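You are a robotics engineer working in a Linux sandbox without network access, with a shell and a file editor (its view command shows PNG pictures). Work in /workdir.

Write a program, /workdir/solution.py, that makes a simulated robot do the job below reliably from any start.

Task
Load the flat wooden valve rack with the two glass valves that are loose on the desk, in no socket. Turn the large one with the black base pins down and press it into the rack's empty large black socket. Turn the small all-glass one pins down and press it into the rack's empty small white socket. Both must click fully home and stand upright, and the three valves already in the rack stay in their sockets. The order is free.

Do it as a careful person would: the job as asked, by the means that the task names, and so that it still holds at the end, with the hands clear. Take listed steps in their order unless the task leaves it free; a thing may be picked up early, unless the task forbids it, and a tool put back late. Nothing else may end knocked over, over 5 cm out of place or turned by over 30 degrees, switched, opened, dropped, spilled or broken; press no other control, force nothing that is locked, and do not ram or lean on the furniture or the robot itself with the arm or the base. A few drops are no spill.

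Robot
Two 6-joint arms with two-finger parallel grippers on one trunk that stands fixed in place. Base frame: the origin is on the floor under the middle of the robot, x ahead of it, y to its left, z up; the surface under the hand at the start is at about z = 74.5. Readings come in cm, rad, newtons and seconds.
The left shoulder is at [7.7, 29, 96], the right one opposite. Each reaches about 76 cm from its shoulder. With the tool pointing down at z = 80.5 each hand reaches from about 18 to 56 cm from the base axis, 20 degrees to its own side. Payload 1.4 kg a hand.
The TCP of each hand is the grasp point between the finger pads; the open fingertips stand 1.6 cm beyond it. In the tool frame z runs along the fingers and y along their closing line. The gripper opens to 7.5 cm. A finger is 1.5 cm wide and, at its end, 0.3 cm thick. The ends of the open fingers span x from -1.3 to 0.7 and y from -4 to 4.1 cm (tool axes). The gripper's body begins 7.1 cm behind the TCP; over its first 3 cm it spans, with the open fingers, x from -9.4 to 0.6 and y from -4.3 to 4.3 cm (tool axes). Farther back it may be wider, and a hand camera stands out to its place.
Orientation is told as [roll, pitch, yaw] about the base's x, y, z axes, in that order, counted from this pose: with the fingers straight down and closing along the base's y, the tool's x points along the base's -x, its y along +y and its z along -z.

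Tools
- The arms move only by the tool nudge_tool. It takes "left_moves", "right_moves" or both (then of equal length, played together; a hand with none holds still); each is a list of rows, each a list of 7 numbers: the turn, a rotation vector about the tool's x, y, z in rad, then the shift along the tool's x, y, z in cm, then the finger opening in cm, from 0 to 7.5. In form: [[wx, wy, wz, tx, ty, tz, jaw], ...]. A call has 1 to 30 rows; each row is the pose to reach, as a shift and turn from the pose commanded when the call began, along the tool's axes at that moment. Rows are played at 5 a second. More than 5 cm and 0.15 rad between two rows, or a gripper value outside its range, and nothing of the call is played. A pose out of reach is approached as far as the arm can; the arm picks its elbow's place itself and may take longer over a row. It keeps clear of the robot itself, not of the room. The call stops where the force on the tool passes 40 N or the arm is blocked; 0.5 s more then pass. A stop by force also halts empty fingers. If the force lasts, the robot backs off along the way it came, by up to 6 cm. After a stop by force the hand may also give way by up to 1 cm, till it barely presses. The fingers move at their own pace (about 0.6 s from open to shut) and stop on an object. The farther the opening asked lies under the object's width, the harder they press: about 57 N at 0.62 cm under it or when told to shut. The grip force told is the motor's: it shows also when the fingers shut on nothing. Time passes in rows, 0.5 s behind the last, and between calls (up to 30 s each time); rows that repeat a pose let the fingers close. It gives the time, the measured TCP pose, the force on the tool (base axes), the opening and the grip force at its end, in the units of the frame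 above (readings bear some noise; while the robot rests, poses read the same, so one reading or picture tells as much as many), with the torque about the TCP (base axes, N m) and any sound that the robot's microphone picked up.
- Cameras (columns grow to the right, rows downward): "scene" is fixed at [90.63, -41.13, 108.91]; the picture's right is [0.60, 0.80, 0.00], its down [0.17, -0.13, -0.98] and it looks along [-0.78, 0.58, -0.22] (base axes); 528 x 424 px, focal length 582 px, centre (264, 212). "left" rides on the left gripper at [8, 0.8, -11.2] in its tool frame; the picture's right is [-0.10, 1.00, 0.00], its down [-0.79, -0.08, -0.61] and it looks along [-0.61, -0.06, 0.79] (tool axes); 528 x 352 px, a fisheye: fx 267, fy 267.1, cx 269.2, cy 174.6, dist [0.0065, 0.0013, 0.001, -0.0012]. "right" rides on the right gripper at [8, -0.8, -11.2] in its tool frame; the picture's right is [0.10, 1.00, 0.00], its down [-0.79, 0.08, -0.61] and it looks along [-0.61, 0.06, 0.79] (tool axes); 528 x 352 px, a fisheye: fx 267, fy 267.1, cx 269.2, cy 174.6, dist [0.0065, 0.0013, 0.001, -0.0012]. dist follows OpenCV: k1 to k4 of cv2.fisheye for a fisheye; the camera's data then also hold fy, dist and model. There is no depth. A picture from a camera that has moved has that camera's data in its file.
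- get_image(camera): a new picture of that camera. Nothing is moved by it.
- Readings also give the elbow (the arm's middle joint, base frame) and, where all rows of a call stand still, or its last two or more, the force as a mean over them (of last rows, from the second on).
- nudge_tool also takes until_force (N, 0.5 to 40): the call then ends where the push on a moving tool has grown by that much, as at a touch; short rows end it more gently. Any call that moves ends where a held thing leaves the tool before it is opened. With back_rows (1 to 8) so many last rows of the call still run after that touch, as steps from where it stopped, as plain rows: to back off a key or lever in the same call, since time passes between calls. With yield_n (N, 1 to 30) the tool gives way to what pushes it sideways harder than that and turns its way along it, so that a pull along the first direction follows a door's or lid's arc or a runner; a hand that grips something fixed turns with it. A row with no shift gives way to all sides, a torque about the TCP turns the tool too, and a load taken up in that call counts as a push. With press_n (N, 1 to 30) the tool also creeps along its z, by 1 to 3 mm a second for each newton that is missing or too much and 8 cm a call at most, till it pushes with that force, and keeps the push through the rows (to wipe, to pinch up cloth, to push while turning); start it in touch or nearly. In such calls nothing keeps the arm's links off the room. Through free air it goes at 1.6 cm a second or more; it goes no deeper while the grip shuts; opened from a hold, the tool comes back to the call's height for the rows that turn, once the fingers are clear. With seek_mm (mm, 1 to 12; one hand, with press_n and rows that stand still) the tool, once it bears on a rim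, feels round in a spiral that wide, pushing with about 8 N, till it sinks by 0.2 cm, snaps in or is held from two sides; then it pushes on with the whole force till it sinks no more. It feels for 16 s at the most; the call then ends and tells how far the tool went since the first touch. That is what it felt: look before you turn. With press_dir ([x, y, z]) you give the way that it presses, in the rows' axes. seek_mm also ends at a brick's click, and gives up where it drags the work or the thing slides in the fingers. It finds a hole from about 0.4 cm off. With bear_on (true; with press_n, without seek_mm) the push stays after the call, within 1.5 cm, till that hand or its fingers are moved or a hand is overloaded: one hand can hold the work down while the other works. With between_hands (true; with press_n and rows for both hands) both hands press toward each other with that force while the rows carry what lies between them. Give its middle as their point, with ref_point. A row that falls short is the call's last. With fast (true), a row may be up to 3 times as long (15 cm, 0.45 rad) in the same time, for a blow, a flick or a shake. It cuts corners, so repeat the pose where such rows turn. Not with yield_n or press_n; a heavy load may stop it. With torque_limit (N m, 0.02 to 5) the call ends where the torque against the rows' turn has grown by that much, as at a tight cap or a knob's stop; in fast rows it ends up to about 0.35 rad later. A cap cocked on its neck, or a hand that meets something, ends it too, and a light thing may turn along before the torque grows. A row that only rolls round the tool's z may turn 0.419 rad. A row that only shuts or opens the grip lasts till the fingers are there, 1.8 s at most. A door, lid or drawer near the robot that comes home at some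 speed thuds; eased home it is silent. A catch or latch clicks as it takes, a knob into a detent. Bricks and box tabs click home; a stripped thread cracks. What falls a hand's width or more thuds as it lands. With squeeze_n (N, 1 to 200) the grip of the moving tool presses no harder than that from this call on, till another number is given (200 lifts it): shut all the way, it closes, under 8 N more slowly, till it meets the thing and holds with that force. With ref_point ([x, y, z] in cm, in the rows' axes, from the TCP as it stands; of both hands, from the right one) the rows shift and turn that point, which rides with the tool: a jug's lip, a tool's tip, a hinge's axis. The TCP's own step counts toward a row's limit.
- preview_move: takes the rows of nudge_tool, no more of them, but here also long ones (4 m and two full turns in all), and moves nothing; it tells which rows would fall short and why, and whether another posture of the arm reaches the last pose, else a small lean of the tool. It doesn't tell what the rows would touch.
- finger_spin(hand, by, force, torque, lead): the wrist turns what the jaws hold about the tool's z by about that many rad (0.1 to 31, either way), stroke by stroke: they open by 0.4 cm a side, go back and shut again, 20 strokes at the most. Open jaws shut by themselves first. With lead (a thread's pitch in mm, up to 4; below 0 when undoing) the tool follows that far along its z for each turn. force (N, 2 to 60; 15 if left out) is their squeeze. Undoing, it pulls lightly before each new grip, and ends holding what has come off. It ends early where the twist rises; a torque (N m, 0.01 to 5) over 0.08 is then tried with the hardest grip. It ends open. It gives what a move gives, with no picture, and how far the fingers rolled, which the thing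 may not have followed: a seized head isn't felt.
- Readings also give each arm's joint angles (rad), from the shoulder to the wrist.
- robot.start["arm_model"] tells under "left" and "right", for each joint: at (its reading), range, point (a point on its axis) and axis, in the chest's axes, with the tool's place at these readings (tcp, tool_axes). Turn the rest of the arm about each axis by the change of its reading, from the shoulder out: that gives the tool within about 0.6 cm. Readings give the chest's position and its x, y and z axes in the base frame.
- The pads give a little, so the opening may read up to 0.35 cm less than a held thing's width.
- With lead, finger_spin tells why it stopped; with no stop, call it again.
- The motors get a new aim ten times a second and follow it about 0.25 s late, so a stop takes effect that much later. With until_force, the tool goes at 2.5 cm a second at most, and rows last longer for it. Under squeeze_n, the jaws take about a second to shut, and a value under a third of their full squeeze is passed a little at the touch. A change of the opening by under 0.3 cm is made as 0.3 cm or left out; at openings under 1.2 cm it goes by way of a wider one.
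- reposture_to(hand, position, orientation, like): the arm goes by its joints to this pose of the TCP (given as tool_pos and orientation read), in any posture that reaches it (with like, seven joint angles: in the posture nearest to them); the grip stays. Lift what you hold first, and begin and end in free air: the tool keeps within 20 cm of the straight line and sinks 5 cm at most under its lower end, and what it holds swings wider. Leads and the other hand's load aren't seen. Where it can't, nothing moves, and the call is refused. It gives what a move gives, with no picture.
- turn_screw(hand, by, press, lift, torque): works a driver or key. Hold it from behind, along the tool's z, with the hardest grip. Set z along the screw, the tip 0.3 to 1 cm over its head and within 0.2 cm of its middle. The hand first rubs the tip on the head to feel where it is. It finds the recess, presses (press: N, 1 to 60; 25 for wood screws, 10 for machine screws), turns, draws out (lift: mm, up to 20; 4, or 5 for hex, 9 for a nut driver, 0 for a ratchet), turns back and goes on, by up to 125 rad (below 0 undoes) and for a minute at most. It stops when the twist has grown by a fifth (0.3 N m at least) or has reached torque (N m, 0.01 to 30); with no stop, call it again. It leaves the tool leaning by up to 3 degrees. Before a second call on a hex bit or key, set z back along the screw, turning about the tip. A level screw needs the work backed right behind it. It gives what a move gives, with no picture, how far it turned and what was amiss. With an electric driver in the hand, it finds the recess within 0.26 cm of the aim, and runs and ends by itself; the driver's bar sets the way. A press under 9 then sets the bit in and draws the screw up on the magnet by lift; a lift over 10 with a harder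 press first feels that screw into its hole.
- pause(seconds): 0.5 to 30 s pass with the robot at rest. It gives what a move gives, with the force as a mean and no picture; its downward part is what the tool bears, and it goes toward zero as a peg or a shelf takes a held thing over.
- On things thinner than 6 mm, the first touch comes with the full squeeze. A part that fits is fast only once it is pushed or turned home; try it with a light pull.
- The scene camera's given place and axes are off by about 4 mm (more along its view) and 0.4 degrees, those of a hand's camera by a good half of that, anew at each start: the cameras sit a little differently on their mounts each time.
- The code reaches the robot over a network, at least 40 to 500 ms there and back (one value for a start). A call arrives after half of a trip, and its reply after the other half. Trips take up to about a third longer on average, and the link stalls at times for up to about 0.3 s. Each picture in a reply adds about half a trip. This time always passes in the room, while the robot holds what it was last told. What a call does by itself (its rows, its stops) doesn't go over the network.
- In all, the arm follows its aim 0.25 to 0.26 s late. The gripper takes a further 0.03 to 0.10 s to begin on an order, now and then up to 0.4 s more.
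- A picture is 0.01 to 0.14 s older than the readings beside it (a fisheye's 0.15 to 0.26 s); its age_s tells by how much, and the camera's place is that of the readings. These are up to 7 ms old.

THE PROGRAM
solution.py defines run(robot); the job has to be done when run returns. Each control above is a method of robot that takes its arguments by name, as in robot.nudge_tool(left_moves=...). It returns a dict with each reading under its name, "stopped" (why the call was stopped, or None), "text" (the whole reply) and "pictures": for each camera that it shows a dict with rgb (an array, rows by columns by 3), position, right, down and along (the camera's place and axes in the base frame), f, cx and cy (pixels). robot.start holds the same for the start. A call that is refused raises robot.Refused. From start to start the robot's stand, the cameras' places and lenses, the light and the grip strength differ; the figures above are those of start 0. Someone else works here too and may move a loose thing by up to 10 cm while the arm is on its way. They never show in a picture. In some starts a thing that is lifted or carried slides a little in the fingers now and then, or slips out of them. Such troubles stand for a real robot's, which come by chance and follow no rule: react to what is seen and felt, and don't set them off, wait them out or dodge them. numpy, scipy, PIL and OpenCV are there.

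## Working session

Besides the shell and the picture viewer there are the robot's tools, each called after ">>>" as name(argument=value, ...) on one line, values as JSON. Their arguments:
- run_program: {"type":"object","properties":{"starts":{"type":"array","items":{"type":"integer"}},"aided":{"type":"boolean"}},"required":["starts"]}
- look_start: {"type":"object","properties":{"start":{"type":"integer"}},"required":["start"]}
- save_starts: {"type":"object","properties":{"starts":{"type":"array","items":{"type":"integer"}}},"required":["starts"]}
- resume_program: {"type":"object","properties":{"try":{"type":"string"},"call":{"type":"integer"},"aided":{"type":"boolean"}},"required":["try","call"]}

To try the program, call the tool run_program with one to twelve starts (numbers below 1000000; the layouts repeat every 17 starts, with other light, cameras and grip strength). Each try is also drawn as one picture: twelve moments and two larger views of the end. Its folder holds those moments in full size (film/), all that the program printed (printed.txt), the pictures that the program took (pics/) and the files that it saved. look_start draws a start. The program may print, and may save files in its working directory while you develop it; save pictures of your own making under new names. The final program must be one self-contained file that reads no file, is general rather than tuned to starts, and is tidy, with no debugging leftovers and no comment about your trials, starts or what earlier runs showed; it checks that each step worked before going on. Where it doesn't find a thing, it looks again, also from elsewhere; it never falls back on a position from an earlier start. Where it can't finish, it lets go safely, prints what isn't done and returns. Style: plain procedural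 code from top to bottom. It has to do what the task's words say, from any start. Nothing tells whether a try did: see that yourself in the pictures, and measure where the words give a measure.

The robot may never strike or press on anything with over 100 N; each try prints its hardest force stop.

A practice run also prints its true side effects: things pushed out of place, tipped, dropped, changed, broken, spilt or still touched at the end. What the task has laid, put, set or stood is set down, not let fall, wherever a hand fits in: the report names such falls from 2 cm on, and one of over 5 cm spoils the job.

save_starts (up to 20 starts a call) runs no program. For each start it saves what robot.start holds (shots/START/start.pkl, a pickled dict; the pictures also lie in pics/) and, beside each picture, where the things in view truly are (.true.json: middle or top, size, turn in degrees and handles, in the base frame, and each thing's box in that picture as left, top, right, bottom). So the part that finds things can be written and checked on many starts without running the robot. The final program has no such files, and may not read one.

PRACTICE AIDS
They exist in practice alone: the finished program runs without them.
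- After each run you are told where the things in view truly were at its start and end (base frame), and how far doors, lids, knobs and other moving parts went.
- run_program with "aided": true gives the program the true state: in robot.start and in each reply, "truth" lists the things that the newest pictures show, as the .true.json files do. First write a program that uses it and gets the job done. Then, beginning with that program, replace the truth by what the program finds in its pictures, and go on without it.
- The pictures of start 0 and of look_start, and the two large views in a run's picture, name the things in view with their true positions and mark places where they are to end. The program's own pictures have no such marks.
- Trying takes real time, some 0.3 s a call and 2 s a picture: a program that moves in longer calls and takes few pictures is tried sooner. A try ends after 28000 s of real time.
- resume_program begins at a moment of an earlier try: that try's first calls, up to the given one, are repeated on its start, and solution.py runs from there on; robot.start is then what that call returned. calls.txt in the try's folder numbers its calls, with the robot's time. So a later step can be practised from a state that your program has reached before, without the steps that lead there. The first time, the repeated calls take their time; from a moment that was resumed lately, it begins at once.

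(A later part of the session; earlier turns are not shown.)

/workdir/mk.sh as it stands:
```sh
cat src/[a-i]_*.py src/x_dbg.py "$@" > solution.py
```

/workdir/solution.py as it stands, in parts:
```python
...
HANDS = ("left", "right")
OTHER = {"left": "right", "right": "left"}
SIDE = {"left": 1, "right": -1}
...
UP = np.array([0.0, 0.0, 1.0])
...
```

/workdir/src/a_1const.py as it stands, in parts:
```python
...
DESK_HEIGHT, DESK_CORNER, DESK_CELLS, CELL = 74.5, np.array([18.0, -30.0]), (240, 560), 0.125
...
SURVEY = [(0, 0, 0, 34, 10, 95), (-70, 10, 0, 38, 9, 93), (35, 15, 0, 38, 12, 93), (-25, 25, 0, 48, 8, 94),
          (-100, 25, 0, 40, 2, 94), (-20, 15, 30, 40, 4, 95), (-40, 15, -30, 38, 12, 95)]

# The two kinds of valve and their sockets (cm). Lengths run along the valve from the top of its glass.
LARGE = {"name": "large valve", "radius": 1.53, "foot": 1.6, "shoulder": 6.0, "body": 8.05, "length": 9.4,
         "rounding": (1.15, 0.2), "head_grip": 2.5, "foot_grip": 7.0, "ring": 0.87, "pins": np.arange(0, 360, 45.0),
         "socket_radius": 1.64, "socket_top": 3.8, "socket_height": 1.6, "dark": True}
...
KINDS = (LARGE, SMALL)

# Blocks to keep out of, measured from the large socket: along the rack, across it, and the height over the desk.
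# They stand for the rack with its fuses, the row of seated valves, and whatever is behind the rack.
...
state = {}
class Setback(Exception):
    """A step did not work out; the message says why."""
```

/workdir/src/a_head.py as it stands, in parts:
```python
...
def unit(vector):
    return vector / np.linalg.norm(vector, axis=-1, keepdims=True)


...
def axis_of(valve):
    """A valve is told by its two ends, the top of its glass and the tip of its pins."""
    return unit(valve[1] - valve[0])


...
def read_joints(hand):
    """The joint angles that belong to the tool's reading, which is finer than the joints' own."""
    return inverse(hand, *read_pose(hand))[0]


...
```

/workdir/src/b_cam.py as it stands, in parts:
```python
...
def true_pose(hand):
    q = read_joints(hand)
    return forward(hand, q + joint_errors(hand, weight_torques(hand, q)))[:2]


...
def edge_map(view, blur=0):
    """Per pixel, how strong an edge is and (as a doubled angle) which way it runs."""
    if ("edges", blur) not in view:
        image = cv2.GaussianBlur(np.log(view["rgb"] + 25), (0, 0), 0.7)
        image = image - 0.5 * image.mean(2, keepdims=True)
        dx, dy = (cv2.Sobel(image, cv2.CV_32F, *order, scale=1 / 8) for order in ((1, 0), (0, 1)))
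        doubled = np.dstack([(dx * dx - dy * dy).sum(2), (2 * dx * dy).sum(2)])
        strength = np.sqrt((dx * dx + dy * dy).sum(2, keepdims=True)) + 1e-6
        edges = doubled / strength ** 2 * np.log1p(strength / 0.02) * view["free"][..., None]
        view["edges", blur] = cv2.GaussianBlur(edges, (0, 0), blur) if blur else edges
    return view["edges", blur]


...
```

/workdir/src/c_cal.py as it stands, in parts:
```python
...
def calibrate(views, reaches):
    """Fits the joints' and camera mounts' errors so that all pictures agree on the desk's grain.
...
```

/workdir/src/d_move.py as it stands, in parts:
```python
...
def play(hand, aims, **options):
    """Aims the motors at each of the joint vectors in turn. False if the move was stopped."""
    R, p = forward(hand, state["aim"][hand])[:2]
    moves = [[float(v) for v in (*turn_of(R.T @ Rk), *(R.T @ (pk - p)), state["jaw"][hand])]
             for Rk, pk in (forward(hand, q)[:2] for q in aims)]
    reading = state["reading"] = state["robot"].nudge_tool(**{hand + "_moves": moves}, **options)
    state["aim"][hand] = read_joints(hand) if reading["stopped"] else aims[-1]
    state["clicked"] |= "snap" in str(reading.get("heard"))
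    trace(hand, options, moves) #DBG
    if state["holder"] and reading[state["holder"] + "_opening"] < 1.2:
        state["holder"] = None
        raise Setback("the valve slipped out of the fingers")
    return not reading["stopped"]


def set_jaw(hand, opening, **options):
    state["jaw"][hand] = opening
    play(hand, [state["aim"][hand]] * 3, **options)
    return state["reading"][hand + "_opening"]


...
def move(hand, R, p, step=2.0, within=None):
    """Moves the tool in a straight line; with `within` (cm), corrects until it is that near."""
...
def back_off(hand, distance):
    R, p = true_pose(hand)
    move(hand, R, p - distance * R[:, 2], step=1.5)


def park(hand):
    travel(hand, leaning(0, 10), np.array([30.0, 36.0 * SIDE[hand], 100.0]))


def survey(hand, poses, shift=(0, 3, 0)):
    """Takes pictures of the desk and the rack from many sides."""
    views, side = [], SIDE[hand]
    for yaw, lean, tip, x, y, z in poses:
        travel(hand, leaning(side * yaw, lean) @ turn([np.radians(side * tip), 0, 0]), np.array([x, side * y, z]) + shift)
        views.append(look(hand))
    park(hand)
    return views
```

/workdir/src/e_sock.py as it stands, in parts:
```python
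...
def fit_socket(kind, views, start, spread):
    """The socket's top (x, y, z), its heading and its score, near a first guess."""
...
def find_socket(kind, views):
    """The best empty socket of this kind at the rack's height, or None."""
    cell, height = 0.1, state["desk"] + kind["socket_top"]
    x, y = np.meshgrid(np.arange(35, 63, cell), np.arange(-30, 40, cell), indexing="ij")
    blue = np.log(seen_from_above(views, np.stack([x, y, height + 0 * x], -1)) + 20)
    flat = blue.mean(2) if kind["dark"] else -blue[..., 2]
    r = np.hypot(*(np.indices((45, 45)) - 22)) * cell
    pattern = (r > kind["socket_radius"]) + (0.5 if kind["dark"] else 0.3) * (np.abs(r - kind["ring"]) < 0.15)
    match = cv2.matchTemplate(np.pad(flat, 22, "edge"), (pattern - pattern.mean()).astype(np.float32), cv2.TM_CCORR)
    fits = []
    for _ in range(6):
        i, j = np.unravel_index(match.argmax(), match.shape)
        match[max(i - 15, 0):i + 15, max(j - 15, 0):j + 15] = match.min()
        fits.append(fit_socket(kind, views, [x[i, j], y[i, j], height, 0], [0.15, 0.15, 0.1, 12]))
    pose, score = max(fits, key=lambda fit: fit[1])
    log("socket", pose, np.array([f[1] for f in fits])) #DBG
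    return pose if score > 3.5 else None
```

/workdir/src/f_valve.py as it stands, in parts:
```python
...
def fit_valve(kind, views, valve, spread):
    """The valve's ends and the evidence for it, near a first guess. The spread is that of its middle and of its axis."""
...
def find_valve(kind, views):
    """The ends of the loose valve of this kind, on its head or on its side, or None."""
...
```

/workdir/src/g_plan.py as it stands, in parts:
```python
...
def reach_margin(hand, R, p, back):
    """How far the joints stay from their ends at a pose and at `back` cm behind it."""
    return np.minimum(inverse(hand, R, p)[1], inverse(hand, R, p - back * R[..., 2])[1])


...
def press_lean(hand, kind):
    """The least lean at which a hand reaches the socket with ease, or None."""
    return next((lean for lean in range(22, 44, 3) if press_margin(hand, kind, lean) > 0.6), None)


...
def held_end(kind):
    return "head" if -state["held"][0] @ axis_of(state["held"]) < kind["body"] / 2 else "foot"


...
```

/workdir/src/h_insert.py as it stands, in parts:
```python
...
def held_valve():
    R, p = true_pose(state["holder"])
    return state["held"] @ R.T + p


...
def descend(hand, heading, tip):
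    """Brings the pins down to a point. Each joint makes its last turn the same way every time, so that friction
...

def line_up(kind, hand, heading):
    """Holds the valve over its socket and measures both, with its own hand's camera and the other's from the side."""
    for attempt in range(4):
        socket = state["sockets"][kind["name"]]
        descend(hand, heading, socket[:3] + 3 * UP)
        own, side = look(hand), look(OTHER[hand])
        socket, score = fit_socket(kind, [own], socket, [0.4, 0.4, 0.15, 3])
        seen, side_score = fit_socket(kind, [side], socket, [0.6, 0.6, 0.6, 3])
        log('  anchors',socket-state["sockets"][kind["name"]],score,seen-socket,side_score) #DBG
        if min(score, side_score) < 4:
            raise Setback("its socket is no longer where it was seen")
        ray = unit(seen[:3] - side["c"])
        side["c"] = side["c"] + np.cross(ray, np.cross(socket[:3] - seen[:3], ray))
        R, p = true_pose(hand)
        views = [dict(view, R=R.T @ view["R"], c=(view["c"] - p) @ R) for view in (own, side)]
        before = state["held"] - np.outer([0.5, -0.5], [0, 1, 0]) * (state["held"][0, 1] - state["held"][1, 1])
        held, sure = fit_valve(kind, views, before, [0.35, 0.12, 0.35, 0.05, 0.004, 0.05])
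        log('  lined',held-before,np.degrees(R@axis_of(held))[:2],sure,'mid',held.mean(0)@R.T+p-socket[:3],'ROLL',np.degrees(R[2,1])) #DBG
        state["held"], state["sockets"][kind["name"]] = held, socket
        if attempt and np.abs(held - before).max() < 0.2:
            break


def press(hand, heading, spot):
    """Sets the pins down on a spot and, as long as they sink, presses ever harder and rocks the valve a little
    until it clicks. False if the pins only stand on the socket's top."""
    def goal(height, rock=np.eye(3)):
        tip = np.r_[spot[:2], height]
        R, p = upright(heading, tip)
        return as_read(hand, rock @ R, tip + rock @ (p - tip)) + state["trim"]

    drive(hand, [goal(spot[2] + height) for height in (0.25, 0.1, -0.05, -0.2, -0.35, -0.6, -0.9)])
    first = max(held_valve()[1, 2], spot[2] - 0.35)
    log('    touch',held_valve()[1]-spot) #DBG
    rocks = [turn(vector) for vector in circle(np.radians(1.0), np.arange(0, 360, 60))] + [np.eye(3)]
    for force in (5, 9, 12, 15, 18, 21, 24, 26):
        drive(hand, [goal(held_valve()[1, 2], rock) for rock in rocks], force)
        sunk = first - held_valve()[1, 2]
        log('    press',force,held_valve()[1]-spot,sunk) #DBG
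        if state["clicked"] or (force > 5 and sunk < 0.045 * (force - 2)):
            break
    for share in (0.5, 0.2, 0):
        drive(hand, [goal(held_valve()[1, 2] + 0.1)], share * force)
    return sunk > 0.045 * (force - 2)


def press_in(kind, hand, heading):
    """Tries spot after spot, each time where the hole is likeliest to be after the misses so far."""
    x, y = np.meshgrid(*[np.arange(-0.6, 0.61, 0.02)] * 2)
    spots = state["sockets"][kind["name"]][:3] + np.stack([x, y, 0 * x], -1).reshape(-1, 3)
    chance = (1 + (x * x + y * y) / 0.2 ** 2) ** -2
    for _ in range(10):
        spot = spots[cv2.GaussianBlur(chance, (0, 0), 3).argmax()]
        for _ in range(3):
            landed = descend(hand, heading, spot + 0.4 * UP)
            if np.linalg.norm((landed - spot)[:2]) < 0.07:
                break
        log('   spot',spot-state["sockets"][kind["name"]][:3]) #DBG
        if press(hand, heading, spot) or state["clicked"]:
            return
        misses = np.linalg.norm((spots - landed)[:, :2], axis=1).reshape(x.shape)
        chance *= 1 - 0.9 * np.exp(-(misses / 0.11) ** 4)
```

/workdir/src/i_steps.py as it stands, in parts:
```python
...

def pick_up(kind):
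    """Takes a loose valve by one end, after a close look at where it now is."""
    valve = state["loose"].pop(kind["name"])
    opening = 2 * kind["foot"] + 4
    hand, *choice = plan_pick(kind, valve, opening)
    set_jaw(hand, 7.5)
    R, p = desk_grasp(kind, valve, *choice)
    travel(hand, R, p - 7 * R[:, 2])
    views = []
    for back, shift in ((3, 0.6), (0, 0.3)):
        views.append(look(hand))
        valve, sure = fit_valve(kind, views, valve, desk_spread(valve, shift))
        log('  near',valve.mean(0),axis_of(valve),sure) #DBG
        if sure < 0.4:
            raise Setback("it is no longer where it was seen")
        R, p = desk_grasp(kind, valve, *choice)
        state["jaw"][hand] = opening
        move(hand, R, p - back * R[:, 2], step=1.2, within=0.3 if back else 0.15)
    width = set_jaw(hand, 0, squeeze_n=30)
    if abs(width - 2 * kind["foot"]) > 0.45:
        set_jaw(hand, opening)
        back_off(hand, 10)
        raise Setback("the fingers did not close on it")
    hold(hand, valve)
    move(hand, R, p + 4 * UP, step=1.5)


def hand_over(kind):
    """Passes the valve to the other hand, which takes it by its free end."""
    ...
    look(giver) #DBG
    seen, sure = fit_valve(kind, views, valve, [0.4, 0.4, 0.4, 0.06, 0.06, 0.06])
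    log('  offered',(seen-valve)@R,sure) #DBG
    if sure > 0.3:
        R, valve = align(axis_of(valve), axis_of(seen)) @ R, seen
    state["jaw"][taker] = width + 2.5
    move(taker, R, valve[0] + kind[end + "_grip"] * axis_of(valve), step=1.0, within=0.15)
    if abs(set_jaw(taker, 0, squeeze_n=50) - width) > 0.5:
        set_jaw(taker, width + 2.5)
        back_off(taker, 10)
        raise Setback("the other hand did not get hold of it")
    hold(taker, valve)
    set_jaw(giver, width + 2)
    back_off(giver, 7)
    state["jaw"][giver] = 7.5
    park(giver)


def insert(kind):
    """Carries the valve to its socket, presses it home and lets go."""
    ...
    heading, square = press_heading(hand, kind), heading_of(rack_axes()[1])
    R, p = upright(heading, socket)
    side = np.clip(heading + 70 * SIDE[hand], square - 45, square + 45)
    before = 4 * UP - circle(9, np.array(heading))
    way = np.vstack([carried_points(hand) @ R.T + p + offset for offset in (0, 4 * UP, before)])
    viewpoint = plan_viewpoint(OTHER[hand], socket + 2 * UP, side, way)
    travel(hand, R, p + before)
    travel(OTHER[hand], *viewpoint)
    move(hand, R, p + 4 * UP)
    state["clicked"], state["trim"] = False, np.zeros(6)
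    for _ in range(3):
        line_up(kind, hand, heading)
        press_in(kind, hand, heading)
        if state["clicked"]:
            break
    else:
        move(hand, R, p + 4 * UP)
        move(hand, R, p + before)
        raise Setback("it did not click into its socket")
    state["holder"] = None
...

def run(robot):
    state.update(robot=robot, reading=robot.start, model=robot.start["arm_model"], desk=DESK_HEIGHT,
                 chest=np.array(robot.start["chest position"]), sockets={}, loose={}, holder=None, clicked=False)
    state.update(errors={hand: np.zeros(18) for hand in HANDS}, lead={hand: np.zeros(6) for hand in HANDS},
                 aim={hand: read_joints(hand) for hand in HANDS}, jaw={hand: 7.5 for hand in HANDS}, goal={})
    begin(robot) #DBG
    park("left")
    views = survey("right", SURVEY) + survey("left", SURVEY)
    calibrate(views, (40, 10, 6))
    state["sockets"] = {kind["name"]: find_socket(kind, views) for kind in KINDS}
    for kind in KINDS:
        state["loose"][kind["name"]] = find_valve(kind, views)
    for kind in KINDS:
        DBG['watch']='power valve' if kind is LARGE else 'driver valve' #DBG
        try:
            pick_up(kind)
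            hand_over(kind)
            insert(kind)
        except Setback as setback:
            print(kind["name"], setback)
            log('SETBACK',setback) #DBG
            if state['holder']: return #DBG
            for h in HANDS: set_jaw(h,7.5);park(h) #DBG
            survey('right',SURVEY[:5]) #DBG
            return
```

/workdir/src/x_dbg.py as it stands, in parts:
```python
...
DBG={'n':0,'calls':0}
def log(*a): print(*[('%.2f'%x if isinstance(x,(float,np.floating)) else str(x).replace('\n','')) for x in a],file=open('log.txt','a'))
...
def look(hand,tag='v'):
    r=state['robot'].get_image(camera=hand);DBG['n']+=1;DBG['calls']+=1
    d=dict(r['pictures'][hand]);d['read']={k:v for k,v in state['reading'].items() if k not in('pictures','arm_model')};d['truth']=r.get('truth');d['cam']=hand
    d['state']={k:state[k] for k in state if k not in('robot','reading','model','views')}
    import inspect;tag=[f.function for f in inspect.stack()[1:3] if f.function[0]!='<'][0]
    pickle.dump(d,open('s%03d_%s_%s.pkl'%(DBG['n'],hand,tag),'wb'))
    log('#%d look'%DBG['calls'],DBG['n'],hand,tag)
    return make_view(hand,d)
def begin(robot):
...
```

View /workdir/v/a.png

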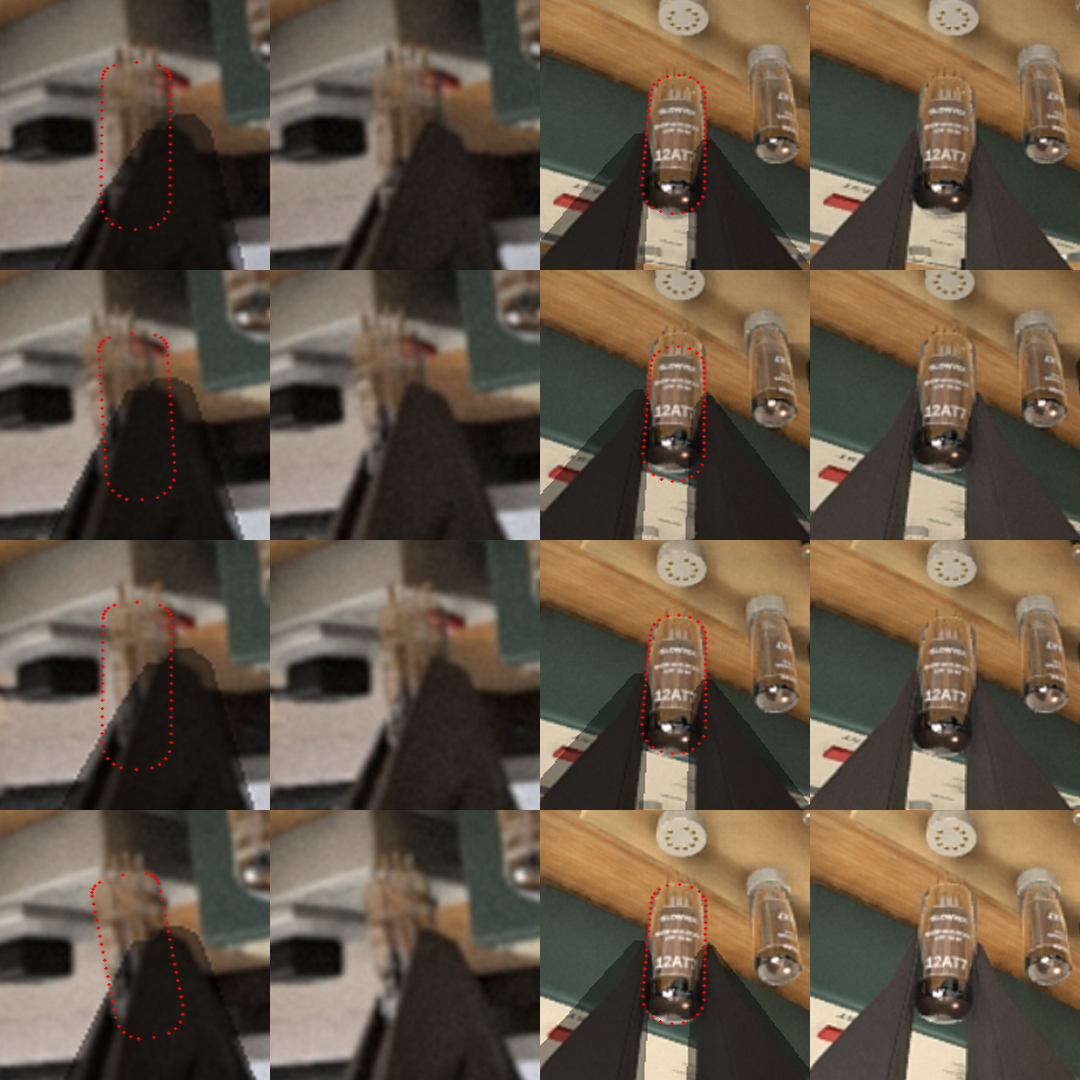

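```bash
cd /workdir; cp -r src src_old3; python - <<'E'
import re
def sub(f,a,b):
    s=open('src/'+f).read(); assert s.count(a)==1,(f,a,s.count(a)); open('src/'+f,'w').write(s.replace(a,b))
sub('b_cam.py','''image = cv2.GaussianBlur(np.log(view["rgb"] + 25), (0, 0), 0.7)''','''image = cv2.GaussianBlur(np.log(view["rgb"] + 25) - view.get("backdrop", 0), (0, 0), 0.7)''')
s=open('src/h_insert.py').read()
a=s.index('def line_up');b=s.index('def press(')
s=s[:a]+'''def line_up(kind, hand, heading, backdrop):
    """Holds the valve over its socket and measures both, with its own hand's camera and the other's from the side.
    The backdrop is the side picture without the valve; taken off, it leaves the glass standing out."""
    views = []
    for attempt in range(4):
        socket = state["sockets"][kind["name"]]
        descend(hand, heading, socket[:3] + 3 * UP)
        own, side = look(hand), look(OTHER[hand])
        socket, score = fit_socket(kind, [own], socket, [0.4, 0.4, 0.15, 3])
        seen, side_score = fit_socket(kind, [dict(side)], socket, [0.6, 0.6, 0.6, 3])
        log('  anchors',socket-state["sockets"][kind["name"]],score,seen-socket,side_score) #DBG
        if min(score, side_score) < 4:
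            raise Lost("its socket is no longer where it was seen")
        ray = unit(seen[:3] - side["c"])
        side.update(c=side["c"] + np.cross(ray, np.cross(socket[:3] - seen[:3], ray)), backdrop=backdrop)
        R, p = true_pose(hand)
        views = views[-2:] + [dict(view, R=R.T @ view["R"], c=(view["c"] - p) @ R) for view in (own, side)]
        before = state["held"] - np.outer([0.5, -0.5], [0, 1, 0]) * (state["held"][0, 1] - state["held"][1, 1])
        held, sure = fit_valve(kind, views, before, [0.35, 0.12, 0.35, 0.05, 0.004, 0.05])
        log('  lined',held-before,np.degrees(R@axis_of(held))[:2],sure,'mid',held.mean(0)@R.T+p-socket[:3],truth_of(kind)) #DBG
        state["held"], state["sockets"][kind["name"]] = held, socket
        if attempt and np.abs(held - before).max() < 0.2:
            break


'''+s[b:]
s=s.replace('''(force > 5 and sunk < 0.045 * (force - 2))''','''sunk < SINKING.get(force, -1)''').replace('''    return sunk > 0.045 * (force - 2)''','''    return force > max(SINKING)''')
s=s.replace("for _ in range(10):\n        spot","for _ in range(6):\n        spot")
s=s.replace("log('    press',force,held_valve()[1]-spot,sunk)","log('    press',force,held_valve()[1]-spot,sunk,truth_of(state['kind']))")
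open('src/h_insert.py','w').write(s)
sub('a_1const.py','''# Blocks to keep''','''# How far (cm) the hand has sunk at these pushes (N) if the pins are in their holes rather than on the socket's top.
SINKING = {9: 0.2, 12: 0.36}

# Blocks to keep''')
sub('a_1const.py','''    """A step did not work out; the message says why."""
''','''    """A step did not work out; the message says why."""


class Lost(Setback):
    """A valve or its socket is not where it was thought to be."""
''')
sub('d_move.py','raise Setback("the valve slipped','raise Lost("it slipped')
sub('d_move.py','''def survey(hand, poses, shift=(0, 3, 0)):
    """Takes pictures of the desk and the rack from many sides."""
    views, side = [], SIDE[hand]
    for yaw, lean, tip, x, y, z in poses:''','''def withdraw():
    """Takes both hands away from whatever they were at, the empty ones first."""
    for hand in sorted(HANDS, key=lambda hand: hand == state["holder"]):
        R, p = true_pose(hand)
        if SIDE[hand] * p[1] < 34:
            if hand == state["holder"]:
                move(hand, R, p + 3 * UP, step=1.0)
            else:
                if state["jaw"][hand] == 0:
                    set_jaw(hand, state["reading"][hand + "_opening"] + 2.5)
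                if reach_margin(hand, R, p, 6) > 0:
                    back_off(hand, 6)
                state["jaw"][hand] = 7.5
            park(hand)


def survey(hand, shift):
    """Takes pictures of the desk and the rack from many sides."""
    views, side = [], SIDE[hand]
    for yaw, lean, tip, x, y, z in SURVEY:''')
sub('a_1const.py','''# The two kinds''','''SURVEY_SHIFTS = [(0, 3, 0), (-3, -4, 1), (-2, 9, 1), (-7, 3, 2)]

# The two kinds''')
s=open('src/i_steps.py').read()
s=s.replace('''def pick_up(kind):''','''def search(kind):
    """Surveys the desk with the free hands, from other places each time, until a valve and its socket are found."""
    for _ in range(3):
        shift = SURVEY_SHIFTS[state["surveys"] % len(SURVEY_SHIFTS)]
        views = [view for hand in HANDS if hand != state["holder"] for view in survey(hand, shift)]
        shared = calibrate(state["views"] + views, (40, 10, 6))
        log('shared',shared) #DBG
        state["views"], state["surveys"] = state["views"] or views, state["surveys"] + 1
        sockets = {other["name"]: find_socket(other, views) for other in KINDS if other not in state["home"]}
        if any(socket is None for socket in sockets.values()):
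            continue
        for other in state["home"]:
            sockets[other["name"]] = state["sockets"][other["name"]] + sockets[kind["name"]] - state["sockets"][kind["name"]]
        state["sockets"], state["loose"] = sockets, {}
        for other in KINDS:
            if other not in state["home"] and not (other is kind and state["holder"]):
                valve = find_valve(other, views)
                state["loose"].update({} if valve is None else {other["name"]: valve})
        if state["holder"] or kind["name"] in state["loose"]:
            return True
    return False


def pick_up(kind):''')
s=s.replace('''raise Setback("it is no longer''','''raise Lost("it is no longer''')
s=s.replace('''        set_jaw(hand, opening)
        back_off(hand, 10)
        raise Setback("the fingers did not close on it")''','''        raise Lost("the fingers did not close on it")''')
s=s.replace('''        set_jaw(taker, width + 2.5)
        back_off(taker, 10)
''','')
s=s.replace('''    move(hand, R, p + 4 * UP)
    state["clicked"], state["trim"] = False, np.zeros(6)
    for _ in range(3):
        line_up(kind, hand, heading)''','''    empty = look(OTHER[hand])
    if fit_socket(kind, [empty], state["sockets"][kind["name"]], [0.6, 0.6, 0.6, 3])[1] < 4:
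        raise Lost("its socket is no longer where it was seen")
    move(hand, R, p + 4 * UP)
    state["clicked"], state["trim"] = False, np.zeros(6)
    for _ in range(4):
        line_up(kind, hand, heading, np.log(empty["rgb"] + 25))''')
a=s.index('def run(robot)')
s=s[:a]+'''def ready_to_insert(kind):
    """Whether the valve is held well by its head, at a lean at which this hand can press it in."""
    axis, lean = axis_of(state["held"]), press_lean(state["holder"], kind)
    return bool(lean) and held_end(kind) == "head" and abs(np.degrees(np.arctan2(axis[0], axis[2])) - lean) < 18


def load(kind):
    """Brings one valve home, going on from wherever a setback has left it."""
    lost = kind["name"] not in state["loose"]
    for _ in range(8):
        try:
            withdraw()
            if lost and not search(kind):
                print(f"The {kind['name']} or its socket cannot be found.")
                return
            if not state["holder"]:
                pick_up(kind)
            for _ in range(2):
                if not ready_to_insert(kind):
                    hand_over(kind)
            insert(kind)
            state["home"].append(kind)
            return
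        except (Setback, state["robot"].Refused) as setback:
            print(f"Setback with the {kind['name']}: {setback}.")
            log('SETBACK',setback) #DBG
            lost = isinstance(setback, Lost) or not state["holder"]


def run(robot):
    state.update(robot=robot, reading=robot.start, model=robot.start["arm_model"], desk=DESK_HEIGHT,
                 chest=np.array(robot.start["chest position"]), sockets={}, loose={}, holder=None, clicked=False,
                 views=[], surveys=0, home=[])
    state.update(errors={hand: np.zeros(18) for hand in HANDS}, lead={hand: np.zeros(6) for hand in HANDS},
                 aim={hand: read_joints(hand) for hand in HANDS}, jaw={hand: 7.5 for hand in HANDS}, goal={})
    begin(robot) #DBG
    for kind in KINDS:
        DBG['watch']='power valve' if kind is LARGE else 'driver valve';state['kind']=kind #DBG
        load(kind)
        if state['holder']: return #DBG
    withdraw()


'''
open('src/i_steps.py','w').write(s)
open('src/x_dbg.py','a').write('''
def truth_of(kind):
    T={t['name']:t for t in state['reading'].get('truth') or []}
    t=T.get('power valve' if kind['dark'] else 'driver valve');s=T.get('right octal rack socket' if kind['dark'] else 'right noval rack socket')
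    return 'T%s %s'%(np.array(t['centre'])-s['centre']-[0,0,kind['socket_height']/2],t['tilt']) if t and s else ''
''')
E
grep -n "Refused" -r src | head; sh mk.sh; python -c "import solution"; sed -n '/^def insert/,/^def ready/p' src/i_steps.py | head -40
```

```text
src/i_steps.py:142:        except (Setback, state["robot"].Refused) as setback:
def insert(kind):
    """Carries the valve to its socket, presses it home and lets go."""
    hand, socket = state["holder"], state["sockets"][kind["name"]][:3]
    heading, square = press_heading(hand, kind), heading_of(rack_axes()[1])
    R, p = upright(heading, socket)
    side = np.clip(heading + 70 * SIDE[hand], square - 45, square + 45)
    before = 4 * UP - circle(9, np.array(heading))
    way = np.vstack([carried_points(hand) @ R.T + p + offset for offset in (0, 4 * UP, before)])
    viewpoint = plan_viewpoint(OTHER[hand], socket + 2 * UP, side, way)
    travel(hand, R, p + before)
    travel(OTHER[hand], *viewpoint)
    empty = look(OTHER[hand])
    if fit_socket(kind, [empty], state["sockets"][kind["name"]], [0.6, 0.6, 0.6, 3])[1] < 4:
        raise Lost("its socket is no longer where it was seen")
    move(hand, R, p + 4 * UP)
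    state["clicked"], state["trim"] = False, np.zeros(6)
    for _ in range(4):
        line_up(kind, hand, heading, np.log(empty["rgb"] + 25))
        press_in(kind, hand, heading)
        if state["clicked"]:
            break
    else:
        move(hand, R, p + 4 * UP)
        move(hand, R, p + before)
        raise Setback("it did not click into its socket")
    state["holder"] = None
    set_jaw(hand, 2 * kind["radius"] + 1.5)
    back_off(hand, 7)
    state["jaw"][hand] = 7.5
    back_off(hand, 2)
    seated = socket + np.outer([kind["body"], kind["body"] - kind["length"]], UP)
    valve, sure = fit_valve(kind, [look(camera) for camera in HANDS], seated, [0.3, 0.3, 0.3, 0.04, 0.04, 0.04])
    log('  seated',valve-seated,sure) #DBG
    park(OTHER[hand])
    park(hand)


def ready_to_insert(kind):
```

>>> run_program(starts=[3,4,5,6,7,8], aided=true)

```text
start 3: the program ran to its end; ended at 2063 s after 662 calls; force stops 0; side effects: none; picture: runs/028_start3/film.png
truly, at the start (base frame, cm): right octal rack socket middle [53.0, 5.0, 77.5], turned -90.0 degrees; right noval rack socket middle [53.5, -6.0, 77.1], turned -90.0 degrees; driver valve middle [38.0, -12.0, 77.3], turned -90.0 degrees; power valve middle [38.0, 2.0, 79.2], turned -90.0 degrees; glass fuse middle [48.7, 1.0, 77.9], turned -90.0 degrees; spare rectifier valve middle [53.0, 11.0, 81.5], turned -90.0 degrees; spare preamp valve middle [53.5, -0.5, 79.8], turned -90.0 degrees; spare power valve middle [53.0, 17.0, 81.7], turned -90.0 degrees; valve rack middle [51.5, 5.0, 75.6], turned -90.0 degrees; dummy load middle [55.7, -34.0, 78.1], turned -90.0 degrees; amplifier plug middle [65.5, -22.8, 79.3], turned -90.0 degrees; speaker plug middle [47.8, -42.0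, 75.2], turned -177.0 degrees; test button middle [66.7, -4.5, 82.2], slid to -0.0 (shut 0.0, open 0.2); bench outlet switch middle [65.9, -15.0, 78.4], turned to -12.0 degrees (shut -12.0, open 12.0); glass beaker middle [58.0, 25.5, 80.0], turned -90.0 degrees
truly, at the end (base frame, cm): right octal rack socket middle [53.0, 5.0, 77.5], turned -90.0 degrees; right noval rack socket middle [53.5, -6.0, 77.1], turned -90.0 degrees; speaker plug middle [47.8, -42.0, 75.2], turned -177.0 degrees; paint brush middle [52.0, 44.0, 75.3], turned -82.0 degrees; dummy load middle [55.7, -34.0, 78.1], turned -90.0 degrees; spare power valve middle [53.0, 17.0, 81.7], turned -90.0 degrees; lid middle [62.5, 36.0, 85.3], turned -80.0 degrees; glass beaker middle [58.0, 25.5, 80.0], turned -90.0 degrees; spare rectifier valve middle [53.0, 11.0, 81.5], turned -90.0 degrees; alcohol bottle middle [62.5, 36.0, 80.1], turned -80.0 degrees; speaker lead middle [52.4, -56.5, 74.8]; power valve middle [53.0, 5.0, 81.7], turned 66.0 degrees; amplifier plug middle [65.5, -22.8, 79.3], turned -90.0 degrees
truly, parts that move: test button slides from 0 (shut) to 2 (open) mm: -0 at the start, -0 to -0 on the way, -0 at the end; bench outlet switch turns from -12 (shut) to 12 (open) degrees: -12 at the start, -12 to -12 on the way, -12 at the end; valve type knob turns from -50 (shut) to 100 (open) degrees: -0 at the start, -0 to -0 on the way, -0 at the end; valve tester switch turns from -12 (shut) to 12 (open) degrees: -12 at the start, -12 to -12 on the way, -12 at the end
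Setback with the small valve: it slipped out of the fingers.
Setback with the small valve: no hand can get at it.
Setback with the small valve: no hand can get at it.
Setback with the small valve: no hand can get at it.
Setback with the small valve: no hand can get at it.
Setback with the small valve: no hand can get at it.
Setback with the small valve: no hand can get at it.
Setback with the small valve: no hand can get at it.

start 4: the program ran to its end; ended at 469 s after 214 calls; force stops 0; side effects: none; picture: runs/028_start4/film.png
truly, at the start (base frame, cm): right octal rack socket middle [53.0, 15.0, 77.5], turned -90.0 degrees; right noval rack socket middle [53.5, 4.0, 77.1], turned -90.0 degrees; power valve middle [38.0, 12.0, 79.2], turned -90.0 degrees; driver valve middle [38.0, -2.0, 77.3], turned -90.0 degrees; spare power valve middle [53.0, 27.0, 81.7], turned -90.0 degrees; spare rectifier valve middle [53.0, 21.0, 81.5], turned -90.0 degrees; glass fuse middle [48.7, 11.0, 77.9], turned -90.0 degrees; valve rack middle [51.5, 15.0, 75.6], turned -90.0 degrees; blackened fuse middle [48.7, 6.5, 77.9], turned -90.0 degrees; spare preamp valve middle [53.5, 9.5, 79.8], turned -90.0 degrees; glass beaker middle [58.0, 35.5, 80.0], turned -90.0 degrees; valve type knob middle [66.1, 17.0, 82.9], turned to -0.0 degrees (shut -50.0, open 100.0); lid middle [62.5, 46.0, 85.3], turned -80.0 degrees; dummy load middle [55.8, -24.0, 78.1], turned -90.0 degrees; test button middle [66.7, 5.5, 82.2], slid to -0.0 (shut 0.0, open 0.2); alcohol bottle middle [62.5, 46.0, 80.1], turned -80.0 degrees
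truly, at the end (base frame, cm): right octal rack socket middle [53.0, 15.0, 77.5], turned -90.0 degrees; right noval rack socket middle [53.5, 4.0, 77.1], turned -90.0 degrees; spare power valve middle [53.0, 27.0, 81.7], turned -90.0 degrees; spare rectifier valve middle [53.0, 21.0, 81.5], turned -90.0 degrees; speaker plug middle [47.8, -32.0, 75.2], turned -177.0 degrees; glass beaker middle [58.0, 35.5, 80.0], turned -90.0 degrees; power valve middle [53.0, 15.0, 81.7], turned 108.0 degrees; speaker lead middle [52.4, -46.5, 74.8]; lid middle [62.5, 46.0, 85.3], turned -80.0 degrees; glass fuse middle [48.7, 11.0, 77.9], turned -90.0 degrees; valve rack middle [51.5, 15.0, 75.6], turned -90.0 degrees; dummy load middle [55.8, -24.0, 78.1], turned -90.0 degrees; paint brush middle [52.0, 54.0, 75.3], turned -82.0 degrees; spare preamp valve middle [53.5, 9.5, 79.8], turned -90.0 degrees; alcohol bottle middle [62.5, 46.0, 80.1], turned -80.0 degrees; blackened fuse middle [48.7, 6.5, 77.9], turned -90.0 degrees
truly, parts that move: valve type knob turns from -50 (shut) to 100 (open) degrees: -0 at the start, -0 to -0 on the way, -0 at the end; test button slides from 0 (shut) to 2 (open) mm: -0 at the start, -0 to -0 on the way, -0 at the end; bench outlet switch turns from -12 (shut) to 12 (open) degrees: -12 at the start, -12 to -12 on the way, -12 at the end; valve tester switch turns from -12 (shut) to 12 (open) degrees: -12 at the start, -12 to -12 on the way, -12 at the end

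start 5: the program ran to its end; ended at 309 s after 127 calls; force stops 0; side effects: none; picture: runs/028_start5/film.png
truly, at the start (base frame, cm): right octal rack socket middle [53.0, 10.0, 77.5], turned -90.0 degrees; right noval rack socket middle [53.5, -1.0, 77.1], turned -90.0 degrees; power valve middle [38.0, 7.0, 79.2], turned -90.0 degrees; driver valve middle [38.0, -7.0, 77.3], turned -90.0 degrees; spare rectifier valve middle [53.0, 16.0, 81.5], turned -90.0 degrees; spare power valve middle [53.0, 22.0, 81.7], turned -90.0 degrees; blackened fuse middle [48.7, 1.5, 77.9], turned -90.0 degrees; spare preamp valve middle [53.5, 4.5, 79.8], turned -90.0 degrees; valve rack middle [51.5, 10.0, 75.6], turned -90.0 degrees; dummy load middle [55.7, -29.0, 78.1], turned -90.0 degrees; glass beaker middle [58.0, 30.5, 80.0], turned -90.0 degrees; speaker plug middle [47.8, -37.0, 75.2], turned -177.0 degrees; amplifier plug middle [65.5, -17.8, 79.3], turned -90.0 degrees; bench outlet switch middle [65.9, -10.0, 78.4], turned to -12.0 degrees (shut -12.0, open 12.0); test button middle [66.7, 0.5, 82.2], slid to -0.0 (shut 0.0, open 0.2); lid middle [62.5, 41.0, 85.3], turned -80.0 degrees
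truly, at the end (base frame, cm): right octal rack socket middle [53.0, 10.0, 77.5], turned -90.0 degrees; right noval rack socket middle [53.5, -1.0, 77.1], turned -90.0 degrees; speaker plug middle [47.8, -37.0, 75.2], turned -177.0 degrees; spare power valve middle [53.0, 22.0, 81.7], turned -90.0 degrees; dummy load middle [55.7, -29.0, 78.1], turned -90.0 degrees; spare rectifier valve middle [53.0, 16.0, 81.5], turned -90.0 degrees; glass beaker middle [58.0, 30.5, 80.0], turned -90.0 degrees; lid middle [62.5, 41.0, 85.3], turned -80.0 degrees; paint brush middle [52.0, 49.0, 75.3], turned -82.0 degrees; speaker lead middle [52.4, -51.5, 74.8]; power valve middle [53.0, 10.0, 81.7], turned 86.0 degrees; alcohol bottle middle [62.5, 41.0, 80.1], turned -80.0 degrees; valve rack middle [51.5, 10.0, 75.6], turned -90.0 degrees; glass fuse middle [48.7, 6.0, 77.9], turned -90.0 degrees; amplifier cord middle [61.1, -52.8, 76.8]; valve tester switch middle [66.4, 20.0, 82.3], turned to -12.0 degrees (shut -12.0, open 12.0)
truly, parts that move: bench outlet switch turns from -12 (shut) to 12 (open) degrees: -12 at the start, -12 to -12 on the way, -12 at the end; test button slides from 0 (shut) to 2 (open) mm: -0 at the start, -0 to -0 on the way, -0 at the end; valve type knob turns from -50 (shut) to 100 (open) degrees: -0 at the start, -0 to -0 on the way, -0 at the end; valve tester switch turns from -12 (shut) to 12 (open) degrees: -12 at the start, -12 to -12 on the way, -12 at the end

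start 6: the program ran to its end; ended at 314 s after 135 calls; force stops 0; side effects: none; picture: runs/028_start6/film.png
truly, at the start (base frame, cm): right octal rack socket middle [53.0, 5.0, 77.5], turned -90.0 degrees; right noval rack socket middle [53.5, -6.0, 77.1], turned -90.0 degrees; driver valve middle [38.0, -12.0, 77.3], turned -90.0 degrees; power valve middle [38.0, 2.0, 79.2], turned -90.0 degrees; blackened fuse middle [48.7, -3.5, 77.9], turned -90.0 degrees; dummy load middle [55.7, -34.0, 78.1], turned -90.0 degrees; glass fuse middle [48.7, 1.0, 77.9], turned -90.0 degrees; spare rectifier valve middle [53.0, 11.0, 81.5], turned -90.0 degrees; spare preamp valve middle [53.5, -0.5, 79.8], turned -90.0 degrees; spare power valve middle [53.0, 17.0, 81.7], turned -90.0 degrees; speaker plug middle [47.8, -42.0, 75.2], turned -177.0 degrees; valve rack middle [51.5, 5.0, 75.6], turned -90.0 degrees; amplifier plug middle [65.5, -22.8, 79.3], turned -90.0 degrees; bench outlet switch middle [65.9, -15.0, 78.4], turned to -12.0 degrees (shut -12.0, open 12.0); test button middle [66.7, -4.5, 82.2], slid to -0.0 (shut 0.0, open 0.2); glass beaker middle [58.0, 25.5, 80.0], turned -90.0 degrees
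truly, at the end (base frame, cm): right octal rack socket middle [53.0, 5.0, 77.5], turned -90.0 degrees; right noval rack socket middle [53.5, -6.0, 77.1], turned -90.0 degrees; speaker plug middle [47.8, -42.0, 75.2], turned -177.0 degrees; spare power valve middle [53.0, 17.0, 81.7], turned -90.0 degrees; paint brush middle [52.0, 44.0, 75.3], turned -82.0 degrees; lid middle [62.5, 36.0, 85.3], turned -80.0 degrees; glass beaker middle [58.0, 25.5, 80.0], turned -90.0 degrees; dummy load middle [55.7, -34.0, 78.1], turned -90.0 degrees; spare rectifier valve middle [53.0, 11.0, 81.5], turned -90.0 degrees; alcohol bottle middle [62.5, 36.0, 80.1], turned -80.0 degrees; speaker lead middle [52.4, -56.5, 74.8]; power valve middle [53.0, 5.0, 81.7], turned 62.0 degrees; valve rack middle [51.5, 5.0, 75.6], turned -90.0 degrees; glass fuse middle [48.7, 1.0, 77.9], turned -90.0 degrees; valve tester switch middle [66.4, 15.0, 82.3], turned to -12.0 degrees (shut -12.0, open 12.0); amplifier plug middle [65.5, -22.8, 79.3], turned -90.0 degrees
truly, parts that move: bench outlet switch turns from -12 (shut) to 12 (open) degrees: -12 at the start, -12 to -12 on the way, -12 at the end; test button slides from 0 (shut) to 2 (open) mm: -0 at the start, -0 to -0 on the way, -0 at the end; valve tester switch turns from -12 (shut) to 12 (open) degrees: -12 at the start, -12 to -12 on the way, -12 at the end; valve type knob turns from -50 (shut) to 100 (open) degrees: -0 at the start, -0 to -0 on the way, -0 at the end

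start 7: the program ran to its end; ended at 442 s after 162 calls; force stops 0; side effects: none; picture: runs/028_start7/film.png
truly, at the start (base frame, cm): right octal rack socket middle [53.0, 15.0, 77.5], turned -90.0 degrees; right noval rack socket middle [53.5, 4.0, 77.1], turned -90.0 degrees; driver valve middle [38.0, -2.0, 77.3], turned -90.0 degrees; power valve middle [38.0, 12.0, 79.2], turned -90.0 degrees; blackened fuse middle [48.7, 6.5, 77.9], turned -90.0 degrees; dummy load middle [55.7, -24.0, 78.1], turned -90.0 degrees; spare preamp valve middle [53.5, 9.5, 79.8], turned -90.0 degrees; speaker plug middle [47.8, -32.0, 75.2], turned -177.0 degrees; paint brush middle [52.0, 54.0, 75.3], turned -82.0 degrees; amplifier plug middle [65.5, -12.8, 79.3], turned -90.0 degrees; valve rack middle [51.5, 15.0, 75.6], turned -90.0 degrees; bench outlet switch middle [65.9, -5.0, 78.4], turned to -12.0 degrees (shut -12.0, open 12.0); spare power valve middle [53.0, 27.0, 81.7], turned -90.0 degrees; lid middle [62.5, 46.0, 85.3], turned -80.0 degrees; glass beaker middle [58.0, 35.5, 80.0], turned -90.0 degrees; test button middle [66.7, 5.5, 82.2], slid to -0.0 (shut 0.0, open 0.2)
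truly, at the end (base frame, cm): right octal rack socket middle [53.0, 15.0, 77.5], turned -90.0 degrees; right noval rack socket middle [53.5, 4.0, 77.1], turned -90.0 degrees; speaker plug middle [47.8, -32.0, 75.2], turned -177.0 degrees; spare power valve middle [53.0, 27.0, 81.7], turned -90.0 degrees; spare rectifier valve middle [53.0, 21.0, 81.5], turned -90.0 degrees; dummy load middle [55.7, -24.0, 78.1], turned -90.0 degrees; speaker lead middle [52.4, -46.5, 74.8]; glass beaker middle [58.0, 35.5, 80.0], turned -90.0 degrees; power valve middle [53.0, 15.0, 81.7], turned 87.0 degrees; lid middle [62.5, 46.0, 85.3], turned -80.0 degrees; paint brush middle [52.0, 54.0, 75.3], turned -82.0 degrees; glass fuse middle [48.7, 11.0, 77.9], turned -90.0 degrees; valve rack middle [51.5, 15.0, 75.6], turned -90.0 degrees; amplifier cord middle [61.1, -47.8, 76.8]; alcohol bottle middle [62.5, 46.0, 80.1], turned -80.0 degrees; spare preamp valve middle [53.5, 9.5, 79.8], turned -90.0 degrees
truly, parts that move: bench outlet switch turns from -12 (shut) to 12 (open) degrees: -12 at the start, -12 to -12 on the way, -12 at the end; test button slides from 0 (shut) to 2 (open) mm: -0 at the start, -0 to -0 on the way, -0 at the end; valve type knob turns from -50 (shut) to 100 (open) degrees: -0 at the start, -0 to -0 on the way, -0 at the end; valve tester switch turns from -12 (shut) to 12 (open) degrees: -12 at the start, -12 to -12 on the way, -12 at the end
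Setback with the small valve: it is no longer where it was seen.

start 8: the program ran to its end; ended at 338 s after 145 calls; force stops 0; side effects: none; picture: runs/028_start8/film.png
truly, at the start (base frame, cm): right octal rack socket middle [53.0, 10.0, 77.5], turned -90.0 degrees; right noval rack socket middle [53.5, -1.0, 77.1], turned -90.0 degrees; driver valve middle [38.0, -7.0, 77.3], turned -90.0 degrees; power valve middle [38.0, 7.0, 79.2], turned -90.0 degrees; glass fuse middle [48.7, 6.0, 77.9], turned -90.0 degrees; spare preamp valve middle [53.5, 4.5, 79.8], turned -90.0 degrees; paint brush middle [52.0, 49.0, 75.3], turned -82.0 degrees; valve rack middle [51.5, 10.0, 75.6], turned -90.0 degrees; spare rectifier valve middle [53.0, 16.0, 81.5], turned -90.0 degrees; lid middle [62.5, 41.0, 85.3], turned -80.0 degrees; dummy load middle [55.8, -29.0, 78.1], turned -90.0 degrees; spare power valve middle [53.0, 22.0, 81.7], turned -90.0 degrees; glass beaker middle [58.0, 30.5, 80.0], turned -90.0 degrees; speaker plug middle [47.8, -37.0, 75.2], turned -177.0 degrees; alcohol bottle middle [62.5, 41.0, 80.1], turned -80.0 degrees; amplifier plug middle [65.5, -17.8, 79.3], turned -90.0 degrees
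truly, at the end (base frame, cm): right octal rack socket middle [53.0, 10.0, 77.5], turned -90.0 degrees; right noval rack socket middle [53.5, -1.0, 77.1], turned -90.0 degrees; speaker plug middle [47.8, -37.0, 75.2], turned -177.0 degrees; spare power valve middle [53.0, 22.0, 81.7], turned -90.0 degrees; dummy load middle [55.8, -29.0, 78.1], turned -90.0 degrees; paint brush middle [52.0, 49.0, 75.3], turned -82.0 degrees; spare rectifier valve middle [53.0, 16.0, 81.5], turned -90.0 degrees; glass beaker middle [58.0, 30.5, 80.0], turned -90.0 degrees; lid middle [62.5, 41.0, 85.3], turned -80.0 degrees; speaker lead middle [52.4, -51.5, 74.8]; power valve middle [53.0, 10.0, 81.7], turned 72.0 degrees; alcohol bottle middle [62.5, 41.0, 80.1], turned -80.0 degrees; valve rack middle [51.5, 10.0, 75.6], turned -90.0 degrees; glass fuse middle [48.7, 6.0, 77.9], turned -90.0 degrees; amplifier cord middle [61.1, -52.8, 76.8]; amplifier plug middle [65.5, -17.8, 79.3], turned -90.0 degrees
truly, parts that move: valve type knob turns from -50 (shut) to 100 (open) degrees: -0 at the start, -0 to -0 on the way, -0 at the end; test button slides from 0 (shut) to 2 (open) mm: -0 at the start, -0 to -0 on the way, -0 at the end; valve tester switch turns from -12 (shut) to 12 (open) degrees: -12 at the start, -12 to -12 on the way, -12 at the end; bench outlet switch turns from -12 (shut) to 12 (open) degrees: -12 at the start, -12 to -12 on the way, -12 at the end
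```

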